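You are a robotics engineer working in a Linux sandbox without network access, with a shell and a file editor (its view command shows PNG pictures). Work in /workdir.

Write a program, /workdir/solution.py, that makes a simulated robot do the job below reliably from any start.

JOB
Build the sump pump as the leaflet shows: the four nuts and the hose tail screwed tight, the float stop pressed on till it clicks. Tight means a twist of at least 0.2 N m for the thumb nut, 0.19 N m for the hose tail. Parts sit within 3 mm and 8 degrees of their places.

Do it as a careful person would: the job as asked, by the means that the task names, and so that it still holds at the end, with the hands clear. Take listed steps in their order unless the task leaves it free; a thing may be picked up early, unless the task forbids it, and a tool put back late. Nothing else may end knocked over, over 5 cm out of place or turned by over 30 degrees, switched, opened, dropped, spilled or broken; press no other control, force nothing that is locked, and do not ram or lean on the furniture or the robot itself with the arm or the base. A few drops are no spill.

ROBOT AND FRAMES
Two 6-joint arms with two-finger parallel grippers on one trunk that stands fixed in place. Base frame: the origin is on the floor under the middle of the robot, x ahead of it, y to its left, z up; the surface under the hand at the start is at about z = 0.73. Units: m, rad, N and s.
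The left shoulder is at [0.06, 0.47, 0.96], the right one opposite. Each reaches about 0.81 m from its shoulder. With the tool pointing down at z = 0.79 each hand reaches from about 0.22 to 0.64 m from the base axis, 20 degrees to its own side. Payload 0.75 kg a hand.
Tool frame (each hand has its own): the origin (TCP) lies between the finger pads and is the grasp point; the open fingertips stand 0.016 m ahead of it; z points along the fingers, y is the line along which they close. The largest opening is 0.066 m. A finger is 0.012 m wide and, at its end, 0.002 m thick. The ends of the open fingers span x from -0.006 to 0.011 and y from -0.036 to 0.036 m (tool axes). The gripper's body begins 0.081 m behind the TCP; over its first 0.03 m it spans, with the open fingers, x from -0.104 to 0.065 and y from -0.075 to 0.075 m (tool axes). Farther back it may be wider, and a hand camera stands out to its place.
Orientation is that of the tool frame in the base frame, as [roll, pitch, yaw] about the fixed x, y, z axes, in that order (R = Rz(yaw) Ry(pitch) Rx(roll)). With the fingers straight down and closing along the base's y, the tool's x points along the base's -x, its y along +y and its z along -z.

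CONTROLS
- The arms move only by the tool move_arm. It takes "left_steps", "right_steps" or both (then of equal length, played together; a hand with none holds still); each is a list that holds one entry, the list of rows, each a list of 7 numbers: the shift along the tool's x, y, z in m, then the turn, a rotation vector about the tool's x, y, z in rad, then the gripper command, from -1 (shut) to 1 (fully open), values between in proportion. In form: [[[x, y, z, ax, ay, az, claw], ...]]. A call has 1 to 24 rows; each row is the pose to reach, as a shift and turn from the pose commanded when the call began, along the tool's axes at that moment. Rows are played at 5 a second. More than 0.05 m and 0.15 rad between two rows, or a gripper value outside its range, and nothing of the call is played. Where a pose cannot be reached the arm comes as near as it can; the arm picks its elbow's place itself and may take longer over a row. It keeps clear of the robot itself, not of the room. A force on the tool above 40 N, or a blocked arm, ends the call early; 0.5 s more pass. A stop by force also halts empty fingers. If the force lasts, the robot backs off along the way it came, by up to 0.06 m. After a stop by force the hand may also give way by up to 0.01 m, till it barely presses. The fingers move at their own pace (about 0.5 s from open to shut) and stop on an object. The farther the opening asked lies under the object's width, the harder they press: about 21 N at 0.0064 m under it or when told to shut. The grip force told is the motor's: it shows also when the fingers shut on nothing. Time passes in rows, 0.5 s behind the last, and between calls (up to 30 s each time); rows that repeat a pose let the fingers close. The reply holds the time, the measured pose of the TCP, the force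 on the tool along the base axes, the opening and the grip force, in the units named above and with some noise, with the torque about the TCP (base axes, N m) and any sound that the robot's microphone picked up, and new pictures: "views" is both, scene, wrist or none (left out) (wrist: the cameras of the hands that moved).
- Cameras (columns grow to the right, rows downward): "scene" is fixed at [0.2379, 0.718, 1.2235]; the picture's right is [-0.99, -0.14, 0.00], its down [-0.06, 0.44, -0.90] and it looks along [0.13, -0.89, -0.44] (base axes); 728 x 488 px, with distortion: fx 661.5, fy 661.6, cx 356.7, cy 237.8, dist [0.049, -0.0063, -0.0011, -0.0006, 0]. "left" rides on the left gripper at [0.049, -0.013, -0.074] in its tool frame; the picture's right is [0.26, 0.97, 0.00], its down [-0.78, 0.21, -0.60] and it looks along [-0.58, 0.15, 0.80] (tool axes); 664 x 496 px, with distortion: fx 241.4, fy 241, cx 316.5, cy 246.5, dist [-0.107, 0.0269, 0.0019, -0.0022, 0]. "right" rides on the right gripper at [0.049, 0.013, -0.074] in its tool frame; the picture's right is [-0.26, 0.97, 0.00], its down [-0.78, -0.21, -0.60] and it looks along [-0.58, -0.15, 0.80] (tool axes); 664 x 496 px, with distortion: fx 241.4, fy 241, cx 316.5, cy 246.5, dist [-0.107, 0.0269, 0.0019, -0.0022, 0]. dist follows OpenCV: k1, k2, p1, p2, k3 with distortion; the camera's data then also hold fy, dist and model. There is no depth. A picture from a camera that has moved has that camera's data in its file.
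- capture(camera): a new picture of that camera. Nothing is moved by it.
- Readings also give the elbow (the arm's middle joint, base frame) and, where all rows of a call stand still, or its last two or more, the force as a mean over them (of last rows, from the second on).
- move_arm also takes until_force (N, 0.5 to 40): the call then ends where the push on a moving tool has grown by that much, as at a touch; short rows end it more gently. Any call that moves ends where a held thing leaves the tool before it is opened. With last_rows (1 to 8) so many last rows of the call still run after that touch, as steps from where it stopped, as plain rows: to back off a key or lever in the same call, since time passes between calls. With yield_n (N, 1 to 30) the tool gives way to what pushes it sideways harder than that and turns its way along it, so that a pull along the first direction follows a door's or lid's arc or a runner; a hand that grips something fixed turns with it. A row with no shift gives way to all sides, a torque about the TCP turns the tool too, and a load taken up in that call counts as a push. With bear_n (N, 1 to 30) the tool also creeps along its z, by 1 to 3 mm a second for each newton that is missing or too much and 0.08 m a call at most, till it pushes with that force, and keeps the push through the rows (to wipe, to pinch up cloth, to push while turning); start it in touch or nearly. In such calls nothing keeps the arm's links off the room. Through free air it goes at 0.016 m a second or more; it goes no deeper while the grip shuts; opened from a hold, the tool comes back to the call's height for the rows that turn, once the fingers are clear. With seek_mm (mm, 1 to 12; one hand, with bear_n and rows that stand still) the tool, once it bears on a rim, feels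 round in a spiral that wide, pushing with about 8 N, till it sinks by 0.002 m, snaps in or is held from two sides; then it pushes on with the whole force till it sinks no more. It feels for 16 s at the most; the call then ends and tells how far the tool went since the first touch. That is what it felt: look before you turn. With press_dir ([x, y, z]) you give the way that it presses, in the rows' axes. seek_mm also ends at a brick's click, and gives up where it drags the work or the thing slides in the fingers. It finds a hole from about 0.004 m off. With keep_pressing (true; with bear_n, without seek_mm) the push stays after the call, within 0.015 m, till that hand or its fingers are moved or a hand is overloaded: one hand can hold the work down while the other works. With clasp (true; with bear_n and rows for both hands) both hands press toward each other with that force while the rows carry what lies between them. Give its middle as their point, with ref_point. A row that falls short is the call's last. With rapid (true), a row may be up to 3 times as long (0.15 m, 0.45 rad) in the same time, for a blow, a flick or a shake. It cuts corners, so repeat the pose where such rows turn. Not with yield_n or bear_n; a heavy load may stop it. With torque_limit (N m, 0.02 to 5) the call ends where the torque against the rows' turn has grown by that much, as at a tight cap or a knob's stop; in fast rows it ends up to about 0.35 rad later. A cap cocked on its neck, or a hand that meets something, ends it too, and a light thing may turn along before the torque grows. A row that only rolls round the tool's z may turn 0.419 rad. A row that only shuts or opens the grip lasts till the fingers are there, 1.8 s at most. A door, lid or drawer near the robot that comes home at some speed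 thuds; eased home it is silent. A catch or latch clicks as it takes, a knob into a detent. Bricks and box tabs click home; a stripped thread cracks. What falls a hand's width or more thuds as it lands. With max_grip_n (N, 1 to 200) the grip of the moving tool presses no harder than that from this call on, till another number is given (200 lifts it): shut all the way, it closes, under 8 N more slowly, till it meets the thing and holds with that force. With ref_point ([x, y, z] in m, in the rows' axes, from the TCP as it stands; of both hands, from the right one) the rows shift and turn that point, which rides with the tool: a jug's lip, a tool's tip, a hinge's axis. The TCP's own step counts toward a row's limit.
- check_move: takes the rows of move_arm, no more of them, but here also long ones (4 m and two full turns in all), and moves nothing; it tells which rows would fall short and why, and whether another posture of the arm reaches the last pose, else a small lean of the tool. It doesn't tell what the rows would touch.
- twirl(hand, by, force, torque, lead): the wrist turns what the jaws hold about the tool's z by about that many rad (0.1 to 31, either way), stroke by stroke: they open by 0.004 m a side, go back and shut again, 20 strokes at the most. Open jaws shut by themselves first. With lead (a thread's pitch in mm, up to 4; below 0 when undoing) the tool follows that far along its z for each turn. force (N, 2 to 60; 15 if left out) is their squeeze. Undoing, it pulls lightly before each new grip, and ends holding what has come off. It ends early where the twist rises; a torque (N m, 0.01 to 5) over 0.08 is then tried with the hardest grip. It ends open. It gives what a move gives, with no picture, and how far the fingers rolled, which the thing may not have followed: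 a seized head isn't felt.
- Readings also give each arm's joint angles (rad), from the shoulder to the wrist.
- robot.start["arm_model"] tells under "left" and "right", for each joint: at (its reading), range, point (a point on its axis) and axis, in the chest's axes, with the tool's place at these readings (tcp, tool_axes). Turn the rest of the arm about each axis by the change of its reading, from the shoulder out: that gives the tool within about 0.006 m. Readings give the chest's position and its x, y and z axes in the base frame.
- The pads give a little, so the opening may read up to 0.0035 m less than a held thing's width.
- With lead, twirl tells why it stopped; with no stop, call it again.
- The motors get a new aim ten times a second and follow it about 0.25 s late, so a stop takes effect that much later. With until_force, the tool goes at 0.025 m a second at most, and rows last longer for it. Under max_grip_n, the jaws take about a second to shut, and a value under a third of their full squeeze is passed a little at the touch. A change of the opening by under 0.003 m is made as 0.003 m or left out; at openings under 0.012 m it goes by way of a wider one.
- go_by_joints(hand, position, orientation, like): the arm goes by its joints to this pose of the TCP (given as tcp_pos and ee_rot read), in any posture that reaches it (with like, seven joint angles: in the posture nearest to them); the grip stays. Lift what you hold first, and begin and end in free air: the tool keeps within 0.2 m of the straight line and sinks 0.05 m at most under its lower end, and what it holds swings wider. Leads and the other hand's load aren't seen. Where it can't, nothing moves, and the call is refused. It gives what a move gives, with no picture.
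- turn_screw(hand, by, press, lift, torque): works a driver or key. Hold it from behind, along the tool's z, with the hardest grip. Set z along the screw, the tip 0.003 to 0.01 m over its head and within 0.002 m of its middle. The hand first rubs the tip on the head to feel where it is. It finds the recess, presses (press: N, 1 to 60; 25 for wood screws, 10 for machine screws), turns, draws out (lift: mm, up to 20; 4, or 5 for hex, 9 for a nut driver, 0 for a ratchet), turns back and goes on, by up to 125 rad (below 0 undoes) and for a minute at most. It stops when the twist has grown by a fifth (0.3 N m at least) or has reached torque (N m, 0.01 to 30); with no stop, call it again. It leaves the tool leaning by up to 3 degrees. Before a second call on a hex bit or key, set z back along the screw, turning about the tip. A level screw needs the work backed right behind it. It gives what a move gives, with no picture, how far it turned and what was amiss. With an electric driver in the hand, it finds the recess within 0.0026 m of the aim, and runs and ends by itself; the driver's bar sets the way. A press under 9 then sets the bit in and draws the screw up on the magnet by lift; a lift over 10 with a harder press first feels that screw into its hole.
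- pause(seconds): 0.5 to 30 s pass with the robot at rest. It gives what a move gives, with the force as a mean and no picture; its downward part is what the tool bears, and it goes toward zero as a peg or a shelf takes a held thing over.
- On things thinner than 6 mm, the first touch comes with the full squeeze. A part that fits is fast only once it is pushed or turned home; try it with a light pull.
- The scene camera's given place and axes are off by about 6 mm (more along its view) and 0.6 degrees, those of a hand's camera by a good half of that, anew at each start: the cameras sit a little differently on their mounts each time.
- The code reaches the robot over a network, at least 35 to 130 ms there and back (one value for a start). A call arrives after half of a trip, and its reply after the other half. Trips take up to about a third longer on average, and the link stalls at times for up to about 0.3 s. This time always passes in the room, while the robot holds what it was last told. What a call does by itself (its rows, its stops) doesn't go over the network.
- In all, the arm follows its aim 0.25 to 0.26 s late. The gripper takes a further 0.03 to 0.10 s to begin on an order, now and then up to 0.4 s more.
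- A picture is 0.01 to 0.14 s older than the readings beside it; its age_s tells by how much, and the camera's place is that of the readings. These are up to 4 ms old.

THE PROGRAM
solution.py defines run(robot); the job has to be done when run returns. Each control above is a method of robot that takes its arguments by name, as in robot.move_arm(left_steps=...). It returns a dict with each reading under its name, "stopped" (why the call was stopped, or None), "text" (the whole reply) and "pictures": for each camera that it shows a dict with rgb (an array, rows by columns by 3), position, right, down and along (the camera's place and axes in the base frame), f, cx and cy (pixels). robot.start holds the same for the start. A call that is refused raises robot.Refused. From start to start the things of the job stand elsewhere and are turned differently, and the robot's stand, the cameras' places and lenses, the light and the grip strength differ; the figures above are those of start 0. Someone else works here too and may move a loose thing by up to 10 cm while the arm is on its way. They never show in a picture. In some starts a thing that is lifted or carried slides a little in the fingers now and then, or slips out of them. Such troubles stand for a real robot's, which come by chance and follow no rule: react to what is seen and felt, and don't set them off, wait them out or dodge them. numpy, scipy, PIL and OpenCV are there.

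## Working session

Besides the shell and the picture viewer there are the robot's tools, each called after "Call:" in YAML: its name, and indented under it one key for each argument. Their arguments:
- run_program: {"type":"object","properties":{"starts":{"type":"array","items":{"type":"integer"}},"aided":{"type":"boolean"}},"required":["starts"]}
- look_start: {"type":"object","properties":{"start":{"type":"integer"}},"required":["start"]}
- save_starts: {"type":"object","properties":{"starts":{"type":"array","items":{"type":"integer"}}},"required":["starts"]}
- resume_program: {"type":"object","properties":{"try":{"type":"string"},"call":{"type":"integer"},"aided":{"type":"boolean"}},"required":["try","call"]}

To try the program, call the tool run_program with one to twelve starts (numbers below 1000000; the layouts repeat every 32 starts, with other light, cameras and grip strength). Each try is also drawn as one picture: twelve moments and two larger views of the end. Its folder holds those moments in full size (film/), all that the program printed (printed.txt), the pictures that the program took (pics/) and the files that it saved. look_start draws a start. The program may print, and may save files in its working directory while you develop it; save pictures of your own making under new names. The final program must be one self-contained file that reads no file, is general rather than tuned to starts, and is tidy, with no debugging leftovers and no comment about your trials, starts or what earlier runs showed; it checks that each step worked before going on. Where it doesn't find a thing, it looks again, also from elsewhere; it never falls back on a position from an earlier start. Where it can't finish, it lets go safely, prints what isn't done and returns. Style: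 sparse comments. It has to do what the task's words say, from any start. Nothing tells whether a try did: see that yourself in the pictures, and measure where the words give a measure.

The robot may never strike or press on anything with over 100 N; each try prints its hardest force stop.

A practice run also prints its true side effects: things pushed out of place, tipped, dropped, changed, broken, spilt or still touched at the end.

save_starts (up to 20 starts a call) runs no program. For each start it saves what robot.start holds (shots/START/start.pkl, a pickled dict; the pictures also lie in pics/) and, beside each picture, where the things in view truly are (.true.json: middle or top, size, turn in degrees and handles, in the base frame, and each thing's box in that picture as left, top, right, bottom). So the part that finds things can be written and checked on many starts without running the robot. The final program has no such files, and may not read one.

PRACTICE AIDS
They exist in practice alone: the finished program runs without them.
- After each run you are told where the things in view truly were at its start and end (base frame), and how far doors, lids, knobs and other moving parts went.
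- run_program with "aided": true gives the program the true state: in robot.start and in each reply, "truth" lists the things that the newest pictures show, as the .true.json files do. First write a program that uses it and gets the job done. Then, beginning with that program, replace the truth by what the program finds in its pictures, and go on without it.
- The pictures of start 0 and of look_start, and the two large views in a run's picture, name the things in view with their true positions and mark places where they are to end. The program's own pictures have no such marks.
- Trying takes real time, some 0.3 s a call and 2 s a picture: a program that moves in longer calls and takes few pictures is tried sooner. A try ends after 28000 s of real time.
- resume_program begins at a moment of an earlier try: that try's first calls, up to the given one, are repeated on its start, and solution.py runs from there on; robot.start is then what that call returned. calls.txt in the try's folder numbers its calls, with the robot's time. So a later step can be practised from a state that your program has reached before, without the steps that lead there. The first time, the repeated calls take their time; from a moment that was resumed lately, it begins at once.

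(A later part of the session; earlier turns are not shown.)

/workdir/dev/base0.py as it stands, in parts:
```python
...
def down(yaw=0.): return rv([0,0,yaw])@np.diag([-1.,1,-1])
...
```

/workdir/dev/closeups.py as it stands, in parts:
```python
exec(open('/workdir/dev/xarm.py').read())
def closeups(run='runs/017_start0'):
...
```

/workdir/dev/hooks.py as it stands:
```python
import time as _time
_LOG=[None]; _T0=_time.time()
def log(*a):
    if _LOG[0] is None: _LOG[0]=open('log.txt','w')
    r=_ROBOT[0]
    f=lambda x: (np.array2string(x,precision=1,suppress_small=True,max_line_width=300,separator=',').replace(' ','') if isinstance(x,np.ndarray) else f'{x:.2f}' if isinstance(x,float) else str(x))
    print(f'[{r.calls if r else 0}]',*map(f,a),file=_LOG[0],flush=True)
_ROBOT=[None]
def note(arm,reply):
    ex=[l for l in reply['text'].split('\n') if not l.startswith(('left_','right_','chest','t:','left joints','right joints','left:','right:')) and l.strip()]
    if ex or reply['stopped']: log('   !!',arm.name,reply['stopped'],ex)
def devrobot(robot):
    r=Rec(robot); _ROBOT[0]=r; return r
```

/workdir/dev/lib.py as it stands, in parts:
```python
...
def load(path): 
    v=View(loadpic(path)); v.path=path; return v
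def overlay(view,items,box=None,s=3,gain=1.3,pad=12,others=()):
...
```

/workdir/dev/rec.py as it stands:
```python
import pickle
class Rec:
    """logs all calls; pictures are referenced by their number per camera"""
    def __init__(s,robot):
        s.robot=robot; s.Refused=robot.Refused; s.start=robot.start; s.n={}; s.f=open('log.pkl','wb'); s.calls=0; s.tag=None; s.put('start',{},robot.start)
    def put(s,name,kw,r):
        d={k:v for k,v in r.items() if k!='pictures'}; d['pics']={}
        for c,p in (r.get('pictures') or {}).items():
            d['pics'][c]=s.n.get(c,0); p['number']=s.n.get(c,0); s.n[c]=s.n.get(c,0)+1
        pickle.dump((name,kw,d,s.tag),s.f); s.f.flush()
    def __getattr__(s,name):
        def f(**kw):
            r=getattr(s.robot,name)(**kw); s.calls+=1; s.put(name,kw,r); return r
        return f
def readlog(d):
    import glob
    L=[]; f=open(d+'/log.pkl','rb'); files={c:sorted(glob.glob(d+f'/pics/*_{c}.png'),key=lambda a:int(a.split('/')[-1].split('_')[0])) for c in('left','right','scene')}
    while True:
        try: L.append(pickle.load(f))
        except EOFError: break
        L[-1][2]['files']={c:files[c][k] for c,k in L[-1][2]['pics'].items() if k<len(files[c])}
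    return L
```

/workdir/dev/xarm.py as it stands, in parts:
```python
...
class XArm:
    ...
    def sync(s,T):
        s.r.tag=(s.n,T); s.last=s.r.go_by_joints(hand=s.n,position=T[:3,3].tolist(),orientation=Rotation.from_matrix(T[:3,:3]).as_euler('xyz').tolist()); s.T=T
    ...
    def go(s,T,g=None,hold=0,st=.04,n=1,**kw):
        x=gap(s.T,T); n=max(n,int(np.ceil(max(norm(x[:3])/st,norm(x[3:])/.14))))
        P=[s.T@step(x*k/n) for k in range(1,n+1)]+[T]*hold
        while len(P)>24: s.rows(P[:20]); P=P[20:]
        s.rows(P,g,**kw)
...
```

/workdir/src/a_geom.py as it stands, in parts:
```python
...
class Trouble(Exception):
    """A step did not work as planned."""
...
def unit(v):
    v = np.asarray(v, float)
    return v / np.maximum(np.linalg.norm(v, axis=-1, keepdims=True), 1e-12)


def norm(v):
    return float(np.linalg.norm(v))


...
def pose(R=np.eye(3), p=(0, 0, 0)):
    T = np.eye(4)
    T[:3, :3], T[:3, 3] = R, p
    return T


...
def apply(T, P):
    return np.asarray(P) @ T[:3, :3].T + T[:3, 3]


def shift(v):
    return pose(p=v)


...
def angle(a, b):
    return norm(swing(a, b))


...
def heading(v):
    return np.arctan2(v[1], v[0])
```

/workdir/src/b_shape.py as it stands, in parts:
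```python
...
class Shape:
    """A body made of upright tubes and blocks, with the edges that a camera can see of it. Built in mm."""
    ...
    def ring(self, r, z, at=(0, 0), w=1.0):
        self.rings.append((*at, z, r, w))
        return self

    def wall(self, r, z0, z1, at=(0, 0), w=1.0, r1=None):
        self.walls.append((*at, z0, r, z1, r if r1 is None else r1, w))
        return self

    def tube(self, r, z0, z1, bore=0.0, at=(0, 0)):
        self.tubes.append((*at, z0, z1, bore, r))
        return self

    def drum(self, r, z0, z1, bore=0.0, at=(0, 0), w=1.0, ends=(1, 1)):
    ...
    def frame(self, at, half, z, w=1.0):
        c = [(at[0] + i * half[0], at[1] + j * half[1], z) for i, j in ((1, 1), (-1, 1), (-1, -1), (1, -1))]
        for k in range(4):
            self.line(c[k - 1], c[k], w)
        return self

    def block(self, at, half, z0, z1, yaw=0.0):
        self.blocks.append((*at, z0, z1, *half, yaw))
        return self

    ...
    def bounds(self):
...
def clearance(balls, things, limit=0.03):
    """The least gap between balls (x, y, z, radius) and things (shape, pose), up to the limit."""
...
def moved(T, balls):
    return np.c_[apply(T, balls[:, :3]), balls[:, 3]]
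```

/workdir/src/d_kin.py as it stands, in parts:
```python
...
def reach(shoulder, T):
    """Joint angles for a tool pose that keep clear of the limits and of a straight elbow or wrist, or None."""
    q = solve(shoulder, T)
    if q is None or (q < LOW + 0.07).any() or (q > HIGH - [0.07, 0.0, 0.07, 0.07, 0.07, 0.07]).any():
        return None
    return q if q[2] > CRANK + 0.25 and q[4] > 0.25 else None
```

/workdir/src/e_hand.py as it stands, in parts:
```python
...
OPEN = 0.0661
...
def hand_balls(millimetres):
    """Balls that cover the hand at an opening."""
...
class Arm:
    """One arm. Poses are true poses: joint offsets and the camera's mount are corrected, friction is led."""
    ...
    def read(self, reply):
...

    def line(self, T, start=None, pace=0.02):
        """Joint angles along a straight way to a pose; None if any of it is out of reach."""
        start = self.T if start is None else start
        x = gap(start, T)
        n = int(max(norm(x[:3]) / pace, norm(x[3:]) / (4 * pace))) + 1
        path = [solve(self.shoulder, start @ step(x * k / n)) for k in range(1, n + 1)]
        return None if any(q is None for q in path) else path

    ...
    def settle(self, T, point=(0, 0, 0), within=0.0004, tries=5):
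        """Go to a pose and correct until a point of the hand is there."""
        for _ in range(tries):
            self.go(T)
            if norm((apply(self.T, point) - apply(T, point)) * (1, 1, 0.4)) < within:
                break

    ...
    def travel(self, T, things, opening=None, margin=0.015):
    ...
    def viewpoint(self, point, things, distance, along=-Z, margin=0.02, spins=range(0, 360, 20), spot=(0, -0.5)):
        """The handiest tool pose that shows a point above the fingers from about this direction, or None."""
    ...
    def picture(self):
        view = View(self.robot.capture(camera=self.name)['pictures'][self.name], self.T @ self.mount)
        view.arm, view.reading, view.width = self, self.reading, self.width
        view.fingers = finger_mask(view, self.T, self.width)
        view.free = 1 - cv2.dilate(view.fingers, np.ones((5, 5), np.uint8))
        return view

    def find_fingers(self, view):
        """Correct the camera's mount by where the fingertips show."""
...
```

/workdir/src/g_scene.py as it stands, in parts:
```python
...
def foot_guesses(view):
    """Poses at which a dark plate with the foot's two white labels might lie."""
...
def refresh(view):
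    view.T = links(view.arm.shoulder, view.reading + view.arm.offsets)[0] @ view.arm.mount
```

View /tmp/m.png

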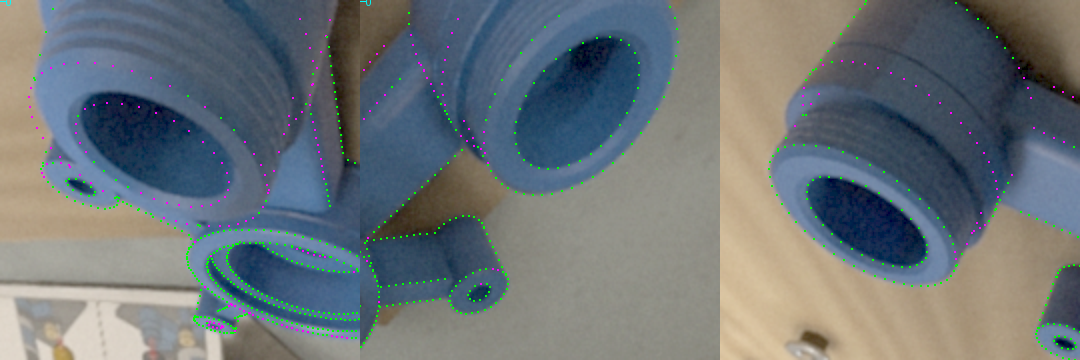

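```bash
cd /workdir; cat > src/f_parts.py <<'E'


# ---------------------------------------------------------------- the pump's parts

TABLE, BOARD, PLATE = 0.730, 0.742, 0.754
STUDS = [(47, 47), (-47, 47), (-47, -47), (47, -47)]
ROD, OUTLET = (-98, 0), (88, 0)
TIP = np.array([2.7, 0, 16.2]) * MM
TILTS = (0, 12, -12, 24, -24, 36, -36, 48, -48, 60, -60, 75, -75, 90, -90, 110, -110, 135, -135)


def foot_shape():
    s = Shape().block((-5, 0), (120, 68), -12, 0).frame((-5, 0), (119.4, 67.4), -0.8, 0.5)
    s.frame((0, -56), (30.2, 6.1), 0.1).frame((90, -34), (18.1, 6.1), 0.1)
    s.tube(24.6, 0, 17.2, 4.4).ring(24.6, 17.2).ring(4.4, 17.2)
    for at in STUDS:
        s.drum(7.8, 0, 17.2, at=at).drum(2.7, 17.2, 59.5, at=at, ends=(0, 0)).ring(2, 60.7, at)
    s.drum(9, 0, 7, at=ROD).drum(4, 7, 82, at=ROD, ends=(0, 0.5)).drum(2.8, 82, 92, at=ROD, ends=(0, 1))
    return s


def add_lugs(s, radius, height, bore, half, rib):
    for at in STUDS:
        yaw = heading(at)
        R = rot(Z * yaw)
        s.drum(radius, 0, height, bore, at, ends=(0.4, 1)).block((R @ (46, 0, 0))[:2], (14, half), 0, rib, yaw)
        for y, (z, w) in itertools.product((half, -half), ((0.5, 0.4), (rib, 1))):
            s.line(R @ (37, y, z), R @ (57, y, z), w)
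    return s


def casing_shape():
    s = Shape().tube(36, 0, 23.6, 30).tube(36, 0, 19.1, 24.8).tube(36, 0, 3, 14.8).wall(36, 0, 23.6).ring(36, 1, w=0.4)
    s.ring(36, 23.6).ring(29.9, 23.6).ring(24.8, 19.1).ring(14.8, 3).ring(29.9, 19.1, w=0.4).ring(24.8, 3, w=0.4)
    s.tube(18, 0, 33, 10.3, OUTLET).wall(18, 0, 33, OUTLET).drum(15.8, 33, 43.7, 10.3, OUTLET, ends=(0, 1))
    s.block((53, 0), (19, 11.8), 0, 15.3)
    for y, z in itertools.product((11.8, -11.8), (1, 15.3)):
        s.line((36, y, z), (72, y, z), 0.5)
    return add_lugs(s, 8.9, 23.9, 3.4, 4, 20.9)


def motor_shape():
    s = Shape().drum(35.8, 0, 6, ends=(0.4, 0.7)).drum(28.9, 6, 62, ends=(1, 0)).drum(28.9, 62, 73.6, ends=(1, 0.7))
    return add_lugs(s.tube(25, 0, 77.9).ring(25, 77.9, w=0.7).ring(9, 78), 10.8, 5.8, 3.5, 8.2, 5.8)


def grip(width, z, at=(0, 0), azimuth=0, cost=0.0):
    """Where the fingertips take a part: they close along its y, turned by the azimuth (mm, degrees)."""
    return pose(rot(Z * azimuth * DEG), np.array([*at, z]) * MM), width * MM, cost


class Kind:
    """A sort of part. Its origin is the middle of its underside; a round one may be turned about its z at will."""

    def __init__(self, name, shape, grips, round=True):
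        self.name, self.shape, self.round = name, shape, round
        low, high = shape.bounds()
        self.height, self.radius = high[2], abs(np.r_[low[:2], high[:2]]).max()
        shape.middle = Z * self.height / 2
        self.grasps = sorted(((G @ pose(rot(Y * tilt * DEG) @ DOWN) @ shift(-TIP), width, cost + abs(tilt) / 40)
                              for (G, width, cost), tilt in itertools.product(grips, TILTS)), key=lambda g: g[2])


class Part:
    def __init__(self, kind, T):
        self.kind, self.T, self.held, self.fitted = kind, T, None, False

    @property
    def body(self):
        return self.kind.shape, self.T

    @property
    def middle(self):
        return apply(self.T, self.kind.shape.middle)


FOOT = Kind('pump foot', foot_shape(), [], round=False)
SHAFT = Kind('ceramic shaft', Shape().drum(4, 0, 74, ends=(0.5, 0.5)), [grip(8, 52)])
SCREEN = Kind('inlet screen', Shape().drum(28.9, 0, 17, 27.1, ends=(0.5, 1)), [grip(57.8, 7)])
BUSH = Kind('thrust bush', Shape().drum(8.4, 0, 9, 5.2, ends=(0.5, 1)), [grip(16.8, 3.5)])
CASING = Kind('pump casing', casing_shape(), [grip(23.6, 6, (48, 0), a) for a in (0, 180)], round=False)
IMPELLER = Kind('impeller', Shape().tube(22, 0, 9).ring(22, 2).drum(12.45, 14.6, 43.7, 4.2).tube(12, 0, 15),
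                [grip(24.9, 28), grip(24.9, 35, cost=0.3)])
SEAL = Kind('casing seal', Shape().drum(29.5, 1, 4, 24.5), [grip(5, 1.5, (0, 27)), grip(5, 1.5, (0, -27))])
MOTOR = Kind('pump motor', motor_shape(), [grip(57.8, 48, azimuth=a) for a in range(0, 360, 15)], round=False)
WASHER = Kind('stud washer', Shape().tube(8.9, 0, 2, 3.5).ring(8.9, 2).ring(3.55, 2).ring(8.9, 0, w=0.3),
              [grip(17.8, -0.5)])
NUT = Kind('thumb nut', Shape().drum(12.75, 4, 14, 3.2, ends=(0.7, 1)).tube(7, 0, 4, 3.2), [grip(25.5, 7)])
VALVE = Kind('check valve', Shape().tube(9.7, 0, 3).ring(9.7, 2.7).drum(4.8, 3, 33.8, ends=(0.3, 0.7)),
             [grip(9.6, 26)])
TAIL = Kind('hose tail', Shape().drum(20.5, 0, 17.3, ends=(0.7, 1)).drum(11.3, 17.3, 48.2, 7.75, ends=(0.5, 1)),
            [grip(41, 7), grip(22.6, 30, cost=0.5)])
FLOAT = Kind('switch float', Shape().drum(21, 4.5, 31).tube(16, 0, 36.2, 4.6).ring(16, 36.2).ring(6.35, 36.2),
             [grip(42, 17), grip(42, 26, cost=0.3)])
STOP = Kind('float stop', Shape().drum(8.9, 0, 13.6, ends=(0.7, 0.5)).tube(7, 0, 15.8).ring(7, 15.8, w=0.7),
            [grip(17.8, 6)])
E
sed -i 's/fit(\[view\], FOOT, /fit([view], FOOT.shape, /' src/h_bench.py
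cat > src/h_bench.py <<'E'


# ---------------------------------------------------------------- the bench

ROOM = (Shape().block((450, 0), (400, 900), 0, BOARD / MM).block((0, 0), (190, 900), 0, 835)
        .tube(90, 0, 1000, at=(60, 470)).tube(90, 0, 1000, at=(60, -470)), np.eye(4))


class Bench:
    """The two arms and what is known about the things in front of them."""

    def __init__(self, robot):
        self.robot = robot
        self.arms = [Arm(robot, 'right'), Arm(robot, 'left')]
        self.foot, self.sights, self.parts, self.fixtures = None, [], [], []
        self.leaflet = self.leaflet_at(0.66)
        self.unknown = [(Shape().block((450, 0), (400, 900), 0, 850), np.eye(4))]

    @staticmethod
    def leaflet_at(x, y=0.0, yaw=0.0):
        return Shape().block((100, 0), (100, 900), -50, 320), pose(rot(Z * yaw) @ rot(Y * 0.4), (x, y, TABLE))

    def bodies(self, *but):
        return [p.body for p in self.parts if p.held is None and p not in but] + self.fixtures

    def things(self, *but):
        return [ROOM, self.leaflet] + self.unknown + self.bodies(*but)

    def use(self, arm):
        """Get the other arm out of this one's way."""
        for other in self.arms:
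            if other is not arm:
                self.park(other)
        return arm

    def park(self, arm):
        T = pose(DOWN, arm.shoulder + (0.27, 0, 0.02))
        if norm(arm.T[:3, 3] - T[:3, 3]) > 0.03:
            arm.travel(T, self.things())

    def look(self, arm, point, distance, along=-Z, **options):
        T = arm.viewpoint(point, self.things(), distance, along, **options)
        if T is not None:
            self.use(arm).travel(T, self.things())
            return arm.picture()

    def nearest(self, point):
        return min(self.arms, key=lambda arm: norm(point - arm.shoulder))

    def sight_foot(self, view):
        """Find the foot in a picture and improve the arms' calibration by it."""
        known = self.foot is not None and any(v.arm is view.arm for v, _, _ in self.sights)
        starts = [self.foot.T] if known else [T for _, T in foot_guesses(view)]
        best = max((fit([view], FOOT.shape, T, [0.02] * 3 + [0.06] * 3, (8, 6, 4, 2, 1, 1)) for T in starts),
                   key=lambda f: f.score)
        log('foot', view.arm.name, best.score, best.count)  #D
        if best.score > 0.55 and best.count > 170:
            if self.foot is None:
                self.foot = Part(FOOT, best.T)
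                self.foot.fitted = True
                self.parts.append(self.foot)
            self.sights.append((view, inv(view.T) @ best.T, best.cov))
            self.foot.T = calibrate(self.arms, self.foot.T, self.sights)
            return True

    def calibrate(self):
        for arm in self.arms:
            spots = [(0.42, -0.08), (0.42, 0.04), (0.42, -0.22), (0.32, -0.08), (0.52, -0.08), (0.42, 0.2)]
            view, fingers, foot = arm.picture(), False, False
            for spot in spots:
                if view:
                    fingers = fingers or arm.find_fingers(view)
                    refresh(view)
                    foot = foot or (fingers and self.sight_foot(view))
                if foot:
                    break
                view = self.look(arm, np.array([*spot, PLATE]), 0.3)
            else:
                raise Trouble('the pump foot was not found')
            centre = self.foot.T[:3, 3]
            out = unit((centre - arm.shoulder) * (1, 1, 0))
            for spin, along in ((0, 0.5 * out), (90, 0.5 * np.cross(Z, out)), (150, 0 * out), (-90, 0.4 * out)):
                view = self.look(arm, centre, 0.24, along - Z, spins=(spin, spin - 30, spin + 30))
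                if view:
                    self.sight_foot(view)

    def survey(self):
        views = []
        for k, y in enumerate((0.32, 0.12, -0.1, -0.31, -0.52)):
            for x in (0.29, 0.44, 0.59)[::1 if k % 2 else -1]:
                point = np.array([x, y, BOARD])
                views.append(self.look(self.nearest(point), point, 0.25))
        return [v for v in views if v]
E
cat > src/j_handling.py <<'E'


# ---------------------------------------------------------------- taking and setting down

SPINS = np.arange(0, 360, 15) * DEG


def spun(T, a):
    return T @ pose(rot(Z * a))


def lifted(T, height):
    return shift(Z * height) @ T


class Handler(Bench):
    """Takes parts and sets them down."""

    def stance(self, arm, part, T, held, width, rise, things):
        """The best tool pose for a part at a pose, with its cost and the opening; None if there is none."""
        options = []
        for spin in SPINS if part.kind.round else [0]:
            tool = spun(T, spin) @ inv(held)
            if tool[2, 2] > -0.1 or abs(tool[2, 1]) > 0.25:
                continue
            q, above = reach(arm.shoulder, tool), reach(arm.shoulder, lifted(tool, rise))
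            if q is not None and above is not None:
                strain = 2 * max(0, 0.75 - min(q[2], above[2])) + 0.15 * abs(q[3]) + 0.4 * max(0, abs(q[5]) - 2)
                options.append((strain + 3 * abs(tool[2, 1]) + 0.05 * abs(q[5]), tool))
        best = None
        for strain, tool in sorted(options, key=lambda o: o[0]):
            if best and strain >= best[0]:
                break
            for extra, cost in ((0.014, 0), (0.008, 0.3)):
                opening = min(width + extra, OPEN)
                balls = moved(tool, hand_balls(int(opening / MM)))
                away = np.linalg.norm(balls[:, :3] - apply(tool, TIP), axis=1) - opening / 2
                balls[:, 3] += np.clip(0.08 * away, 0, 0.006)
                room = min(clearance(balls + (0, 0, h, 0), things, 0.006) for h in (0, 0.012, 0.03))
                cost += strain + 250 * max(0, 0.004 - room)
                if room > -0.001 and (best is None or cost < best[0]):
                    best = cost, tool, opening
        return best

    def plan(self, part, T, goal, rise, arms=None):
        """The best way to move a part from one pose to another in one grasp: cost, arm, pose in the hand, stances."""
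        best, things = None, self.things(part)
        for G, width, cost in part.kind.grasps:
            for arm in arms or self.arms:
                if best and cost >= best[0]:
                    return best
                take = self.stance(arm, part, T, inv(G), width, 0.04, things)
                put = take and self.stance(arm, part, goal, inv(G), width, rise, things)
                if put and (best is None or cost + take[0] + put[0] < best[0]):
                    best = cost + take[0] + put[0], arm, inv(G), width, take, put
        return best

    def occluders(self, view, part):
        eye, p = view.T[:3, 3], part.middle
        out = []
        for shape, T in self.bodies(part) + [(a.load.kind.shape, a.T @ a.load.held) for a in self.arms
                                             if a.load and a.load is not part]:
            lo, hi = shape.bounds()
            c = apply(T, (lo + hi) / 2)
            u = np.clip((c - eye) @ (p - eye) / norm(p - eye) ** 2, 0, 1)
            if norm(eye + u * (p - eye) - c) < norm(hi - lo) / 2 + 1.3 * part.kind.radius + part.kind.height / 2:
                out.append((shape, T))
        return out

    def see(self, view, part, T, spread, lean=0.02, height=None):
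        """Fit a part near a pose; spread is how far off it may be."""
        kind = part.kind
        sigma = [spread, spread, height or spread, lean, lean, 0.002 if kind.round else lean]
        others = self.occluders(view, part)
        pixels = spread * view.f[0] / norm(part.middle - view.T[:3, 3])
        spreads = [s for s in (6, 4, 2.5) if s < 1.5 * pixels] + [1.5, 1, 1]
        offsets = [np.zeros(3)]
        if pixels > 4 and kind.radius < 0.04:
            offsets += [rot(Z * a) @ X * spread * 1.2 for a in SPINS[::4]]
        found = max((fit([view], kind.shape, shift(d) @ T, sigma, spreads, T, others) for d in offsets),
                    key=lambda f: f.score * min(1, f.count / 30))
        shot(view, kind, found, others)  #D
        log('  see', kind.name, found.score, int(found.count), gap(T, found.T)[:3] / MM, gap(T, found.T)[3:] / DEG)  #D
        return found

    def take(self, part, arm, held, width, tool, opening):
        self.use(arm).travel(lifted(tool, 0.045), self.things(), opening)
        arm.go(lifted(tool, 0.045))
        T = tool @ held
        for height, spread in ((0.02, 0.005), (0, 0.0015)):
            found = self.see(arm.picture(), part, T, spread)
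            T = part.T = found.T
            tool = T @ inv(held)
            arm.go(lifted(tool, height), pace=0.006)
            arm.settle(lifted(tool, height), TIP, within=0.0007, tries=3)
        log('at', gap(tool, arm.T)[:3] / MM)  #D
        arm.clasp(0)
        part.held, arm.load = inv(arm.T) @ T, part
        log('grip', arm.width / MM, width / MM, arm.reply[arm.name + '_grip_force'])  #D
        arm.go(lifted(arm.T, 0.03), pace=0.005)
        self.see_load(arm, arm.picture(), 0.0015, 0.06)

    def see_load(self, arm, view, spread=0.001, lean=0.03):
        part = arm.load
        part.T = arm.T @ part.held
        found = self.see(view, part, part.T, spread, lean)
        part.T, part.held = found.T, inv(arm.T) @ found.T
        return found

    def release(self, arm, opening, rise=0.045):
        part = arm.load
        part.T = arm.T @ part.held
        arm.clasp(opening)
        part.held = arm.load = None
        arm.go(lifted(arm.T, rise), pace=0.008)

    def lower(self, arm, goal, press=0.003, stride=0.006):
        """Lower the load along the goal's axis until it stops; returns how far above the goal it is."""
        tool, axis = goal @ inv(arm.load.held), goal[:3, 2]

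        def left():
            return ((arm.T @ arm.load.held)[:3, 3] - goal[:3, 3]) @ axis
        while True:
            before = left()
            aim = max(before - stride, -press)
            arm.go(shift(axis * aim) @ tool, pace=0.002, touching=True)
            log('  lower', aim / MM, gap(goal, arm.T @ arm.load.held)[:3] / MM, arm.reply[arm.name + '_wrist_force'])  #D
            if left() > aim + 0.0025 or aim <= -press:
                return left()
E
python3 - <<'E'
s=open('/workdir/src/e_hand.py').read()
s=s.replace('''    def line(self, T, start=None''','''    def clasp(self, opening, **options):
        """Move only the fingers."""
        if self.command is None:
            self.sync()
        self.opening = np.clip(opening, 0, OPEN)
        rows = [[0.0] * 6 + [float(2 * self.opening / OPEN - 1)]] * 2
        aim = self.aim
        self.read(self.robot.move_arm(**{self.name + '_steps': [rows]}, **options))
        note(self, self.reply)  #D
        self.aim = aim

    def line(self, T, start=None''')
open('/workdir/src/e_hand.py','w').write(s)
E
cat >> dev/hooks.py <<'E'
_SH=[0]
def shot(view,kind,found,others=()):
    if _ROBOT[0] is None: return
    os.makedirs('fits',exist_ok=True); _SH[0]+=1
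    try: Image.fromarray(overlay(view,[(kind.shape,found.T)],s=330,pad=25,others=others,gain=1.5)).save(f"fits/{_ROBOT[0].calls:04d}_{_SH[0]:03d}_{kind.name.split()[-1]}.jpg",quality=88)
    except Exception as e: log('shot failed',e)
KINDS={k.name:k for k in list(globals().values()) if isinstance(k,Kind)}
class _P(pickle.Pickler):
    def persistent_id(s,o):
        if isinstance(o,Kind): return 'K'+o.name
        if isinstance(o,Rec): return 'robot'
        if isinstance(o,View): return 'view'
        if isinstance(o,type) and o.__name__ in globals() and globals()[o.__name__] is o and o.__module__ not in('builtins',) and not o.__module__.startswith(('numpy','scipy')): return 'C'+o.__name__
def checkpoint(b,tag):
    r=_ROBOT[0]; log('checkpoint',tag,'call',r.calls)
    st={k:v for k,v in b.__dict__.items()}
    with open(f'ck_{tag}.pkl','wb') as f: _P(f).dump((r.calls,st))
def restore(cls,robot,path):
    r=devrobot(robot)
    class U(pickle.Unpickler):
        def persistent_load(s,p): return r if p=='robot' else None if p=='view' else KINDS[p[1:]] if p[0]=='K' else globals()[p[1:]]
    r.calls,st=U(open(path,'rb')).load(); b=cls.__new__(cls); b.__dict__.update(st); return b
E
cat > dev/seed0.py <<'E'
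def seed(b):
    things=pickle.load(open('/workdir/runs/017_start0/data.pkl','rb'))['things']
    things+=[dict(name='thumb nut',centre=[.504,-.325,.749]),dict(name='thumb nut',centre=[.585,-.257,.749])]
    for t in things:
        k=KINDS['float stop' if t['name']=='stop' else t['name']]
        if k is FOOT: continue
        R=rot(Z*t.get('yaw',0)*DEG); p=np.array([*t['centre'][:2],t.get('foot_top_z',[BOARD])[0]])
        if k is CASING: p-=R@[.025,0,0]
        b.parts.append(Part(k,pose(R,p)))
        if k is SHAFT: b.fixtures.append((Shape().tube(10.7,0,11.3,4.4),shift(p)))
    b.unknown=[]
def get(b,k): return [p for p in b.parts if p.kind is k and not p.fitted][0]
E
cat > solution.py <<'E'
exec(open('/workdir/dev/xarm.py').read()); exec(open('/workdir/dev/seed0.py').read())
def put(b,part,base,home,entry):
    goal=base.T@home; pl=b.plan(part,part.T,goal,entry+.02); cost,arm,held,width,take,put=pl
    log('plan',part.kind.name,cost,arm.name,angle(held[:3,2],-Z)/DEG,take[0],put[0])
    b.take(part,arm,held,width,*take[1:])
    home=inv(base.T)@put[1]@held
    arm.travel(lifted(base.T@home,entry+.02)@inv(part.held),b.things())
    for h,sp in((.006,.004),(.004,.001)):
        v=arm.picture(); b.see_load(arm,v); base.T=b.see(v,base,base.T,sp).T
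        arm.settle(lifted(base.T@home,entry+h)@inv(part.held),part.held[:3,3])
    left=b.lower(arm,base.T@home); v=arm.picture(); b.see_load(arm,v)
    b.release(arm,put[2]); part.fitted=True
    v=arm.picture(); base.T=b.see(v,base,base.T,.001).T; part.T=b.see(v,part,part.T,.002).T
    log('RESULT',part.kind.name,left/MM,(inv(base.T)@part.T)[:3,3]/MM)
    checkpoint(b,part.kind.name.split()[-1])
def run(robot):
    b=Handler(devrobot(robot)); b.calibrate(); seed(b); checkpoint(b,'cal')
    sh=get(b,SHAFT)
    put(b,sh,b.foot,shift(Z*.001),.0162)
    put(b,get(b,SCREEN),b.foot,np.eye(4),.08)
    put(b,get(b,BUSH),sh,shift(Z*.015),.059)
E
```

```text
(no output)
```

Call:
run_program:
  starts: [0]

```text
start 0: the program ran to its end; ended at 192 s after 151 calls; force stops 0; side effects: none; picture: runs/018_start0/film.png
truly, at the start (base frame, m): pump foot middle [0.427, -0.157, 0.794], turned -89.0 degrees; inlet screen middle [0.55, -0.043, 0.75], turned -95.0 degrees; ceramic shaft middle [0.571, -0.1, 0.779], turned -89.0 degrees; thrust bush middle [0.319, -0.136, 0.746], turned 70.0 degrees; pump casing middle [0.581, 0.185, 0.764], turned 168.0 degrees; impeller middle [0.536, -0.171, 0.764], turned 13.0 degrees; casing seal middle [0.569, -0.31, 0.754], turned -89.0 degrees; pump motor middle [0.543, -0.533, 0.781], turned 164.0 degrees; stud washer middle [0.425, 0.01, 0.751], turned -89.0 degrees; stud washer middle [0.425, 0.062, 0.751], turned -89.0 degrees; stud washer middle [0.37, 0.01, 0.751], turned -89.0 degrees; stud washer middle [0.37, 0.062, 0.751], turned -89.0 degrees; check valve middle [0.316, 0.163, 0.759], turned 38.0 degrees; switch float middle [0.415, -0.515, 0.76], turned -21.0 degrees; thumb nut middle [0.336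, -0.453, 0.749], turned -96.0 degrees; thumb nut middle [0.392, -0.398, 0.749], turned 144.0 degrees
truly, at the end (base frame, m): pump foot middle [0.427, -0.157, 0.794], turned -89.0 degrees; inlet screen middle [0.426, -0.161, 0.762], turned -91.0 degrees; ceramic shaft middle [0.429, -0.163, 0.795], turned -77.0 degrees; thrust bush middle [0.428, -0.162, 0.776], turned 60.0 degrees; pump casing middle [0.581, 0.185, 0.764], turned 168.0 degrees; impeller middle [0.536, -0.171, 0.764], turned 13.0 degrees; casing seal middle [0.569, -0.31, 0.754], turned -89.0 degrees; pump motor middle [0.543, -0.533, 0.781], turned 164.0 degrees; stud washer middle [0.425, 0.062, 0.751], turned -89.0 degrees; stud washer middle [0.37, 0.01, 0.751], turned -89.0 degrees; stud washer middle [0.37, 0.062, 0.751], turned -89.0 degrees; check valve middle [0.316, 0.163, 0.759], turned 38.0 degrees; switch float middle [0.415, -0.515, 0.76], turned -21.0 degrees; thumb nut middle [0.336, -0.453, 0.749], turned -96.0 degrees; thumb nut middle [0.392, -0.398, 0.749], turned 144.0 degrees; thumb nut middle [0.504, -0.325, 0.749], turned 25.0 degrees
```

```bash
cd /workdir; sed -n '/checkpoint cal/,$p' runs/018_start0/log.txt; cat > dev/fits.py <<'E'
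import sys,glob
sys.path.insert(0,'/workdir/dev')
from PIL import Image,ImageDraw
run=glob.glob(f'/workdir/runs/{sys.argv[1]}*')[0]; a,b=int(sys.argv[2]),int(sys.argv[3]); S=int(sys.argv[4]) if len(sys.argv)>4 else 220; pat=sys.argv[5] if len(sys.argv)>5 else ''
F=[f for f in sorted(glob.glob(run+'/fits/*')) if a<=int(f.split('/')[-1][:4])<=b and pat in f.split('/')[-1]][:30]; cols=min(len(F),1320//S)
m=Image.new('RGB',(S*cols,S*((len(F)+cols-1)//cols)))
for k,f in enumerate(F):
    i=Image.open(f); s=S/max(i.size); i=i.resize((int(i.width*s),int(i.height*s)),Image.LANCZOS); ImageDraw.Draw(i).text((2,2),f.split('/')[-1][:-4],fill=(0,255,255)); m.paste(i,(k%cols*S,k//cols*S))
m.save('/tmp/m.png')
E
python3 dev/fits.py 018 0 999 220
```

```text
[23] checkpoint cal call 23
[23] plan ceramic shaft 0.65 right 24.00 0.02 0.03
[28]   see ceramic shaft 0.79 39 [-5.4,-2.1,-0.2] [-0.4,-0.2,0.]
[33]   see ceramic shaft 0.68 64 [0.1,-0.6,-0.4] [0.1,0.2,-0.]
[37] at [1.6,0.4,0.8]
[38] grip 7.00 8.00 20.20
[40]   see ceramic shaft 0.72 43 [1.3,-0.1,1.] [-0.3,-1.2,0.]
[42]   see ceramic shaft 0.79 44 [0.1,-0.,0.2] [-0.2,-0.4,-0.]
[42]   see pump foot 0.73 434 [0.2,0.4,0.4] [-0.2,-0.6,-0.1]
[48]   see ceramic shaft 0.72 44 [-0.1,0.1,0.1] [0.1,-0.,-0.]
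[48]   see pump foot 0.74 582 [0.2,0.,0.3] [0.1,0.,-0.]
[54]   lower 14.58 [0.3,-0.6,15.1] [0.2, 0.2, 0.4]
[55]   lower 9.07 [1.1,0.1,10.7] [0.6, 0.4, 1.5]
[56]   lower 4.74 [1.3,-0.2,5.6] [0.8, 0.4, 0.5]
[57]   lower -0.38 [1.2,-0.2,1.5] [0.6, 0.0, 2.1]
[58]   lower -3.00 [1.6,-0.3,1.3] [-1.2, -1.8, 5.0]
[59]   see ceramic shaft 0.65 29 [-0.,0.2,0.1] [0.2,-0.1,0.]
[62]   see pump foot 0.73 458 [-0.3,-0.1,-0.3] [-0.,-0.,0.]
[62]   see ceramic shaft 0.75 42 [-0.3,0.5,-0.6] [-0.2,-0.2,-0.]
[62] RESULT ceramic shaft 1.29 [-0.9,0.8,2.1]
[62] checkpoint shaft call 62
[62] plan inlet screen 0.67 right 24.00 0.02 0.05
[65]   see inlet screen 0.65 228 [-5.3,-1.2,-0.3] [-0.9,1.1,-0.]
[70]   see inlet screen 0.65 321 [-0.2,0.1,1.2] [0.4,-0.6,0.]
[74] at [1.2,0.8,1.9]
[75] grip 57.10 57.80 20.50
[77]   see inlet screen 0.58 257 [0.3,0.9,-1.5] [0.5,-0.5,0.]
[79]   see inlet screen 0.75 249 [-1.5,0.3,1.3] [0.1,0.5,0.]
[79]   see pump foot 0.72 380 [0.1,-0.1,0.] [0.1,0.1,0.]
[85]   see inlet screen 0.76 249 [-0.2,-0.,0.2] [-0.,0.,0.]
[85]   see pump foot 0.72 407 [0.1,0.3,0.3] [-0.1,-0.,-0.]
[91]   lower 77.66 [1.,-0.3,78.3] [0.0, 0.8, 0.6]
[92]   lower 72.33 [1.2,-0.3,73.8] [0.1, 0.2, 0.1]
[93]   lower 67.77 [0.5,-0.4,67.8] [0.6, -1.1, 1.3]
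[94]   lower 61.77 [0.2,-0.7,61.9] [-0.1, 0.3, 2.4]
[95]   lower 55.88 [0.8,-0.8,56.8] [0.9, 0.4, 0.3]
[96]   lower 50.78 [0.4,-0.3,50.9] [0.9, 1.4, 1.4]
[97]   lower 44.92 [0.5,-0.6,45.6] [-0.4, -0.7, 0.3]
[98]   lower 39.59 [0.3,0.2,40.6] [0.8, 0.4, 1.6]
[99]   lower 34.58 [0.6,0.4,34.8] [0.3, 0.6, 1.4]
[100]   lower 28.81 [0.7,0.3,30.] [-0.1, 0.6, 1.2]
[101]   lower 23.97 [0.5,0.1,24.1] [0.4, -0.2, 1.1]
[102]   lower 18.06 [1.,0.,18.6] [1.0, -0.9, 0.5]
[103]   lower 12.61 [0.9,-0.4,12.8] [0.4, 0.2, -0.2]
[104]   lower 6.76 [1.,-0.7,7.8] [1.0, 0.4, 1.0]
[105]   lower 1.77 [0.5,0.5,2.6] [-0.1, -0.9, 2.1]
[106]   lower -3.00 [-0.2,-0.2,-0.7] [-3.8, -2.6, 8.2]
[107]   see inlet screen 0.84 181 [-0.3,-0.1,0.2] [-0.2,0.1,0.]
[110]   see pump foot 0.68 524 [0.4,0.2,0.] [0.1,-0.1,-0.]
[110]   see inlet screen 0.88 185 [0.1,0.7,0.2] [-0.2,-0.,-0.]
[110] RESULT inlet screen -0.70 [-0.5,-0.9,-0.3]
[110] checkpoint screen call 110
[110] plan thrust bush 0.50 right 0.00 0.17 0.33
[113]   see thrust bush 0.64 55 [-3.7,2.3,-3.7] [0.3,0.4,-0.]
[118]   see thrust bush 0.68 79 [0.4,0.3,1.] [-0.,1.,-0.]
[121] at [-0.3,-0.2,-0.1]
[122] grip 15.70 16.80 20.50
[124]   see thrust bush 0.78 52 [-0.4,-0.5,0.6] [-1.,2.1,-0.]
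[126]   see thrust bush 0.76 52 [-0.1,0.,0.1] [-0.6,-0.2,-0.]
[126]   see ceramic shaft 0.70 25 [0.8,0.1,-1.] [-0.2,-0.1,-0.]
[130]   see thrust bush 0.76 52 [-0.1,-0.,0.2] [-0.5,-0.2,0.]
[130]   see ceramic shaft 0.64 22 [-0.1,-0.,-0.1] [0.,-0.3,-0.]
[136]   lower 54.95 [1.4,0.2,55.5] [0.4, 0.1, 0.7]
[137]   lower 49.47 [0.9,0.3,50.] [0.2, 0.5, 0.7]
[138]   lower 44.03 [0.8,-0.3,45.5] [0.2, 0.2, 0.8]
[139]   lower 39.55 [0.,-1.1,40.2] [0.2, -0.3, -0.1]
[140]   lower 34.16 [0.8,-1.,35.1] [0.3, 1.1, 0.9]
[141]   lower 29.10 [-0.5,-0.6,29.3] [-0.8, -0.5, 0.9]
[142]   lower 23.30 [1.4,-0.7,24.] [0.3, 0.8, 1.7]
[143]   lower 17.98 [0.7,-0.5,18.8] [0.8, 0.2, 1.2]
[144]   lower 12.81 [1.,-1.1,13.1] [0.7, 0.0, 0.1]
[145]   lower 7.14 [0.7,-1.2,7.5] [-0.5, 0.4, 0.7]
[146]   lower 1.50 [0.8,-1.1,1.9] [0.1, 0.1, 1.7]
[147]   lower -3.00 [0.7,-1.1,0.3] [-1.5, -1.5, 6.5]
[148]   see thrust bush 0.57 27 [-0.2,-0.,-0.1] [-0.1,-0.3,0.]
[151]   see ceramic shaft 0.27 41 [-0.3,-0.4,-0.2] [-0.7,-0.1,-0.]
[151]   see thrust bush 0.71 33 [0.1,0.5,-0.8] [-0.1,0.1,-0.]
[151] RESULT thrust bush 0.26 [0.9,-0.4,14.7]
[151] checkpoint bush call 151
```

View /tmp/m.png

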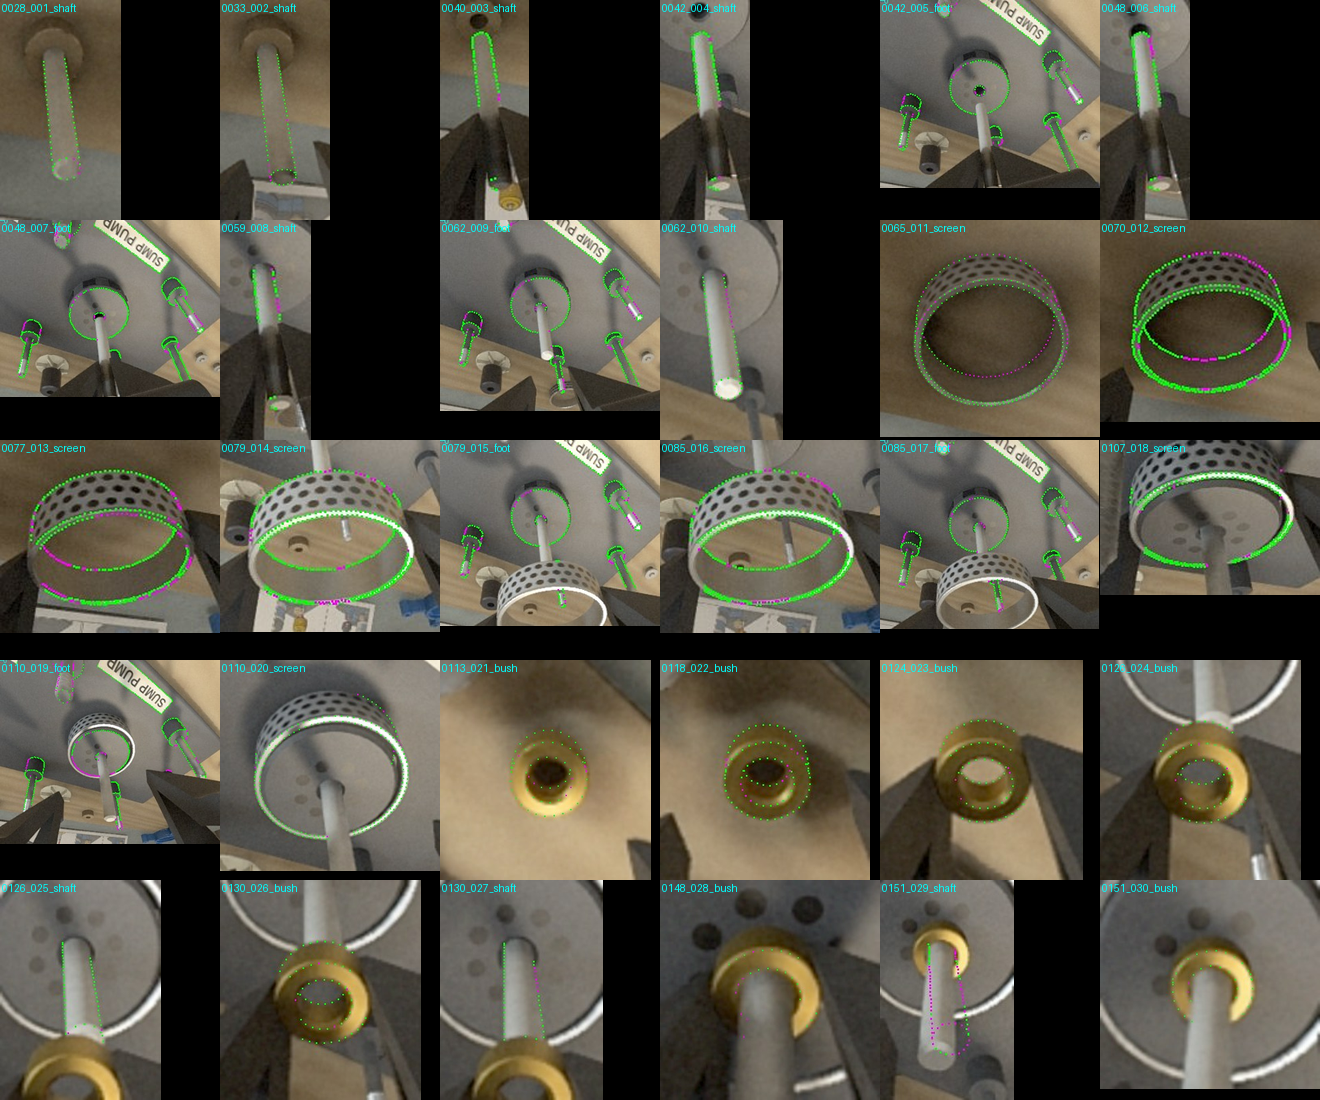

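```bash
cd /workdir; python3 - <<'E'
s=open('/workdir/src/j_handling.py').read()
s=s.replace("            if tool[2, 2] > -0.1 or abs(tool[2, 1]) > 0.25:\n","            if tool[2, 2] > -0.1:\n")
s=s.replace("strain + 3 * abs(tool[2, 1])","strain + abs(tool[2, 1])")
s=s.replace('''    def occluders(self''','''    def spots(self, part, R, height=0.0):
        """Free places on the board for a part turned this way."""
        skin = part.kind.shape.skin() @ R.T
        balls = np.c_[skin, np.zeros(len(skin))]
        for x, y in itertools.product(np.arange(-0.12, 0.121, 0.03), np.arange(-0.36, 0.361, 0.03)):
            p = apply(self.board, (x, y, 0)) + Z * height
            if clearance(balls + (*p, 0), self.bodies(part) + [self.leaflet]) > 0.012:
                yield pose(R, p)

    def relay(self, part, goal, rise):
        """A place to set a part down from which it can be brought to its goal, with the plan to get it there."""
        yaws = [0] if part.kind.round else SPINS[::2]
        spots = [T for yaw in yaws for T in self.spots(part, rot(Z * yaw))]
        best = None
        for T in sorted(spots, key=lambda T: max(norm(T[:3, 3] - arm.shoulder) for arm in self.arms))[:150]:
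            first = self.plan(part, part.T, T, 0.03)
            second = first and self.plan(part, T, goal, rise)
            if second and (best is None or first[0] + second[0] < best[0]):
                best = first[0] + second[0], T, first
        return best

    def occluders(self''')
open('/workdir/src/j_handling.py','w').write(s)
E
cat > dev/put1.py <<'E'
exec(open('/workdir/dev/xarm.py').read()); exec(open('/workdir/dev/seed0.py').read())
def put(b,part,base,home,entry,lean=.02,press=.003,release=True):
    goal=base.T@home; pl=b.plan(part,part.T,goal,entry+.02)
    if pl is None:
        t=time.time(); c,T,(cost,arm,held,width,take,put)=b.relay(part,goal,entry+.02)
        log('relay',c,T[:3,3]*1e3,cost,arm.name,angle(held[:3,2],-Z)/DEG,take[0],put[0],time.time()-t)
        b.take(part,arm,held,width,*take[1:]); T=put[1]@held
        arm.travel(lifted(T,.03)@inv(part.held),b.things()); b.see_load(arm,arm.picture()); arm.settle(lifted(T,.008)@inv(part.held),within=.001); b.lower(arm,T,press=.008); b.release(arm,put[2])
        part.T=b.see(arm.picture(),part,part.T,.003).T
        pl=b.plan(part,part.T,goal,entry+.02)
    cost,arm,held,width,take,put=pl
    log('plan',part.kind.name,cost,arm.name,angle(held[:3,2],-Z)/DEG,take[0],put[0])
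    b.take(part,arm,held,width,*take[1:])
    home=inv(base.T)@put[1]@held
    arm.travel(lifted(base.T@home,entry+.02)@inv(part.held),b.things())
    for h,sp in((.006,.004),(.004,.001)):
        v=arm.picture(); b.see_load(arm,v); base.T=b.see(v,base,base.T,sp,lean).T
        arm.settle(base.T@shift(Z*(entry+h))@home@inv(part.held),part.held[:3,3])
    left=b.lower(arm,base.T@home,press); v=arm.picture(); b.see_load(arm,v)
    if not release: checkpoint(b,'held'); return arm
    b.release(arm,put[2]); part.fitted=True
    v=arm.picture(); base.T=b.see(v,base,base.T,.001).T; part.T=b.see(v,part,part.T,.002).T
    log('RESULT',part.kind.name,left/MM,(inv(b.foot.T)@part.T)[:3,3]/MM,angle(part.T[:3,2],Z)/DEG)
    checkpoint(b,part.kind.name.split()[-1])
def fitted(b,k): return [p for p in b.parts if p.kind is k and p.fitted][0]
E
cat > solution.py <<'E'
exec(open('/workdir/dev/put1.py').read())
def run(robot):
    b=restore(Handler,robot,'/workdir/runs/018_start0/ck_bush.pkl'); b.board=pose(rot(Z*.017),(.452,-.165,BOARD))
    ca=get(b,CASING)
    put(b,ca,b.foot,shift(Z*.0172),.0435)
    sh=fitted(b,SHAFT); sh.T=b.foot.T@shift(Z*.004)
    put(b,get(b,IMPELLER),sh,shift(Z*.0222),.052,lean=.05)
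    put(b,get(b,SEAL),ca,shift(Z*.0191),.042)
    m=get(b,MOTOR)
    put(b,m,b.foot,shift(Z*.041),.037)
E
```

```text
(no output)
```

Call:
resume_program:
  try: "018_start0"
  call: 151

```text
start 0: the program crashed; ended at 295 s after 62 calls; force stops 0; side effects: none; picture: runs/019_start0/film.png
truly, at the start (base frame, m): pump foot middle [0.427, -0.157, 0.794], turned -89.0 degrees; inlet screen middle [0.55, -0.043, 0.75], turned -95.0 degrees; ceramic shaft middle [0.571, -0.1, 0.779], turned -89.0 degrees; thrust bush middle [0.319, -0.136, 0.746], turned 70.0 degrees; pump casing middle [0.581, 0.185, 0.764], turned 168.0 degrees; impeller middle [0.536, -0.171, 0.764], turned 13.0 degrees; casing seal middle [0.569, -0.31, 0.754], turned -89.0 degrees; pump motor middle [0.543, -0.533, 0.781], turned 164.0 degrees; stud washer middle [0.425, 0.01, 0.751], turned -89.0 degrees; stud washer middle [0.425, 0.062, 0.751], turned -89.0 degrees; stud washer middle [0.37, 0.01, 0.751], turned -89.0 degrees; stud washer middle [0.37, 0.062, 0.751], turned -89.0 degrees; check valve middle [0.316, 0.163, 0.759], turned 38.0 degrees; switch float middle [0.415, -0.515, 0.76], turned -21.0 degrees; thumb nut middle [0.336, -0.453, 0.749], turned -96.0 degrees; thumb nut middle [0.392, -0.398, 0.749], turned 144.0 degrees
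truly, at the end (base frame, m): pump foot middle [0.427, -0.156, 0.794], turned -89.0 degrees; inlet screen middle [0.426, -0.161, 0.762], turned -91.0 degrees; ceramic shaft middle [0.429, -0.162, 0.795], turned -80.0 degrees; thrust bush middle [0.428, -0.162, 0.776], turned 60.0 degrees; pump casing middle [0.444, -0.187, 0.793], turned -67.0 degrees; impeller middle [0.536, -0.171, 0.764], turned 13.0 degrees; pump motor middle [0.543, -0.533, 0.781], turned 164.0 degrees; stud washer middle [0.425, 0.01, 0.751], turned -89.0 degrees; stud washer middle [0.425, 0.062, 0.751], turned -89.0 degrees; stud washer middle [0.37, 0.01, 0.751], turned -89.0 degrees; stud washer middle [0.37, 0.062, 0.751], turned -89.0 degrees; check valve middle [0.316, 0.163, 0.759], turned 38.0 degrees; switch float middle [0.415, -0.515, 0.76], turned -21.0 degrees; thumb nut middle [0.336, -0.453, 0.749], turned -96.0 degrees; thumb nut middle [0.392, -0.398, 0.749], turned 144.0 degrees; hose tail middle [0.308, -0.182, 0.766], turned -90.0 degrees
Traceback (most recent call last):
  File "solution.py", line 7, in run
    put(b,get(b,IMPELLER),sh,shift(Z*.0222),.052,lean=.05)
    ~~~^^^^^^^^^^^^^^^^^^^^^^^^^^^^^^^^^^^^^^^^^^^^^^^^^^^
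  File "<string>", line 5, in put
TypeError: cannot unpack non-iterable NoneType object
```

```bash
cd /workdir; cat runs/019_start0/log.txt; python3 dev/fits.py 019 0 999 260
```

```text
[151] relay 1.56 [415.9,194.4,742.] 0.11 left 0.00 0.02 0.09 24.92
[155]   see pump casing 0.23 606 [-4.5,1.8,-6.7] [1.2,2.7,-0.2]
[160]   see pump casing 0.23 777 [-0.6,0.4,1.9] [2.2,0.1,0.8]
[164] at [-0.5,-3.,-2.8]
[165] grip 24.10 23.60 21.40
[167]   see pump casing 0.28 571 [0.8,0.8,0.4] [-1.4,-0.6,-1.9]
[169]   see pump casing 0.31 572 [0.2,-0.3,0.1] [-0.4,0.2,-0.2]
[172]   lower 0.69 [-0.1,-2.3,-1.7] [-1.3, 0.3, 0.9]
[173]   lower -7.68 [0.8,0.7,-6.2] [-3.3, 2.2, 2.7]
[174]   lower -8.00 [0.9,0.9,-6.6] [0.3, 0.0, 7.0]
[177]   see pump casing 0.74 616 [0.,-2.5,6.8] [-0.1,0.,1.3]
[177] plan pump casing 1.43 right 36.00 0.27 0.26
[182]   see pump casing 0.78 601 [-0.1,0.7,-2.9] [0.1,-0.2,-0.]
[187]   see pump casing 0.69 394 [-0.1,0.4,-0.1] [-0.2,-0.,-0.]
[191] at [1.6,0.1,1.2]
[192] grip 26.00 23.60 20.70
[194]   see pump casing 0.43 95 [3.2,0.2,-0.9] [0.8,-1.2,0.1]
[197]   see pump casing 0.35 97 [0.6,-0.5,-0.4] [-0.2,-0.4,0.3]
[197]   see pump foot 0.60 249 [-1.6,-0.7,-0.2] [-0.3,0.3,0.]
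[203]   see pump casing 0.25 98 [-0.2,0.8,-0.3] [0.1,-0.1,-0.]
[203]   see pump foot 0.62 217 [-0.1,0.6,0.9] [0.2,0.2,-0.2]
[209]   lower 42.62 [3.8,7.1,47.6] [3.5, -14.1, 12.0]
[210]   see pump casing 0.26 103 [1.,1.,0.7] [2.2,0.2,-0.5]
[213]   see pump foot 0.60 177 [0.4,-1.,-0.3] [-0.1,-0.8,0.]
[213]   see pump casing 0.17 591 [-1.,0.3,-1.9] [0.8,-0.2,0.8]
[213] RESULT pump casing 47.57 [4.3,9.4,63.9] 4.18
[213] checkpoint casing call 213
```

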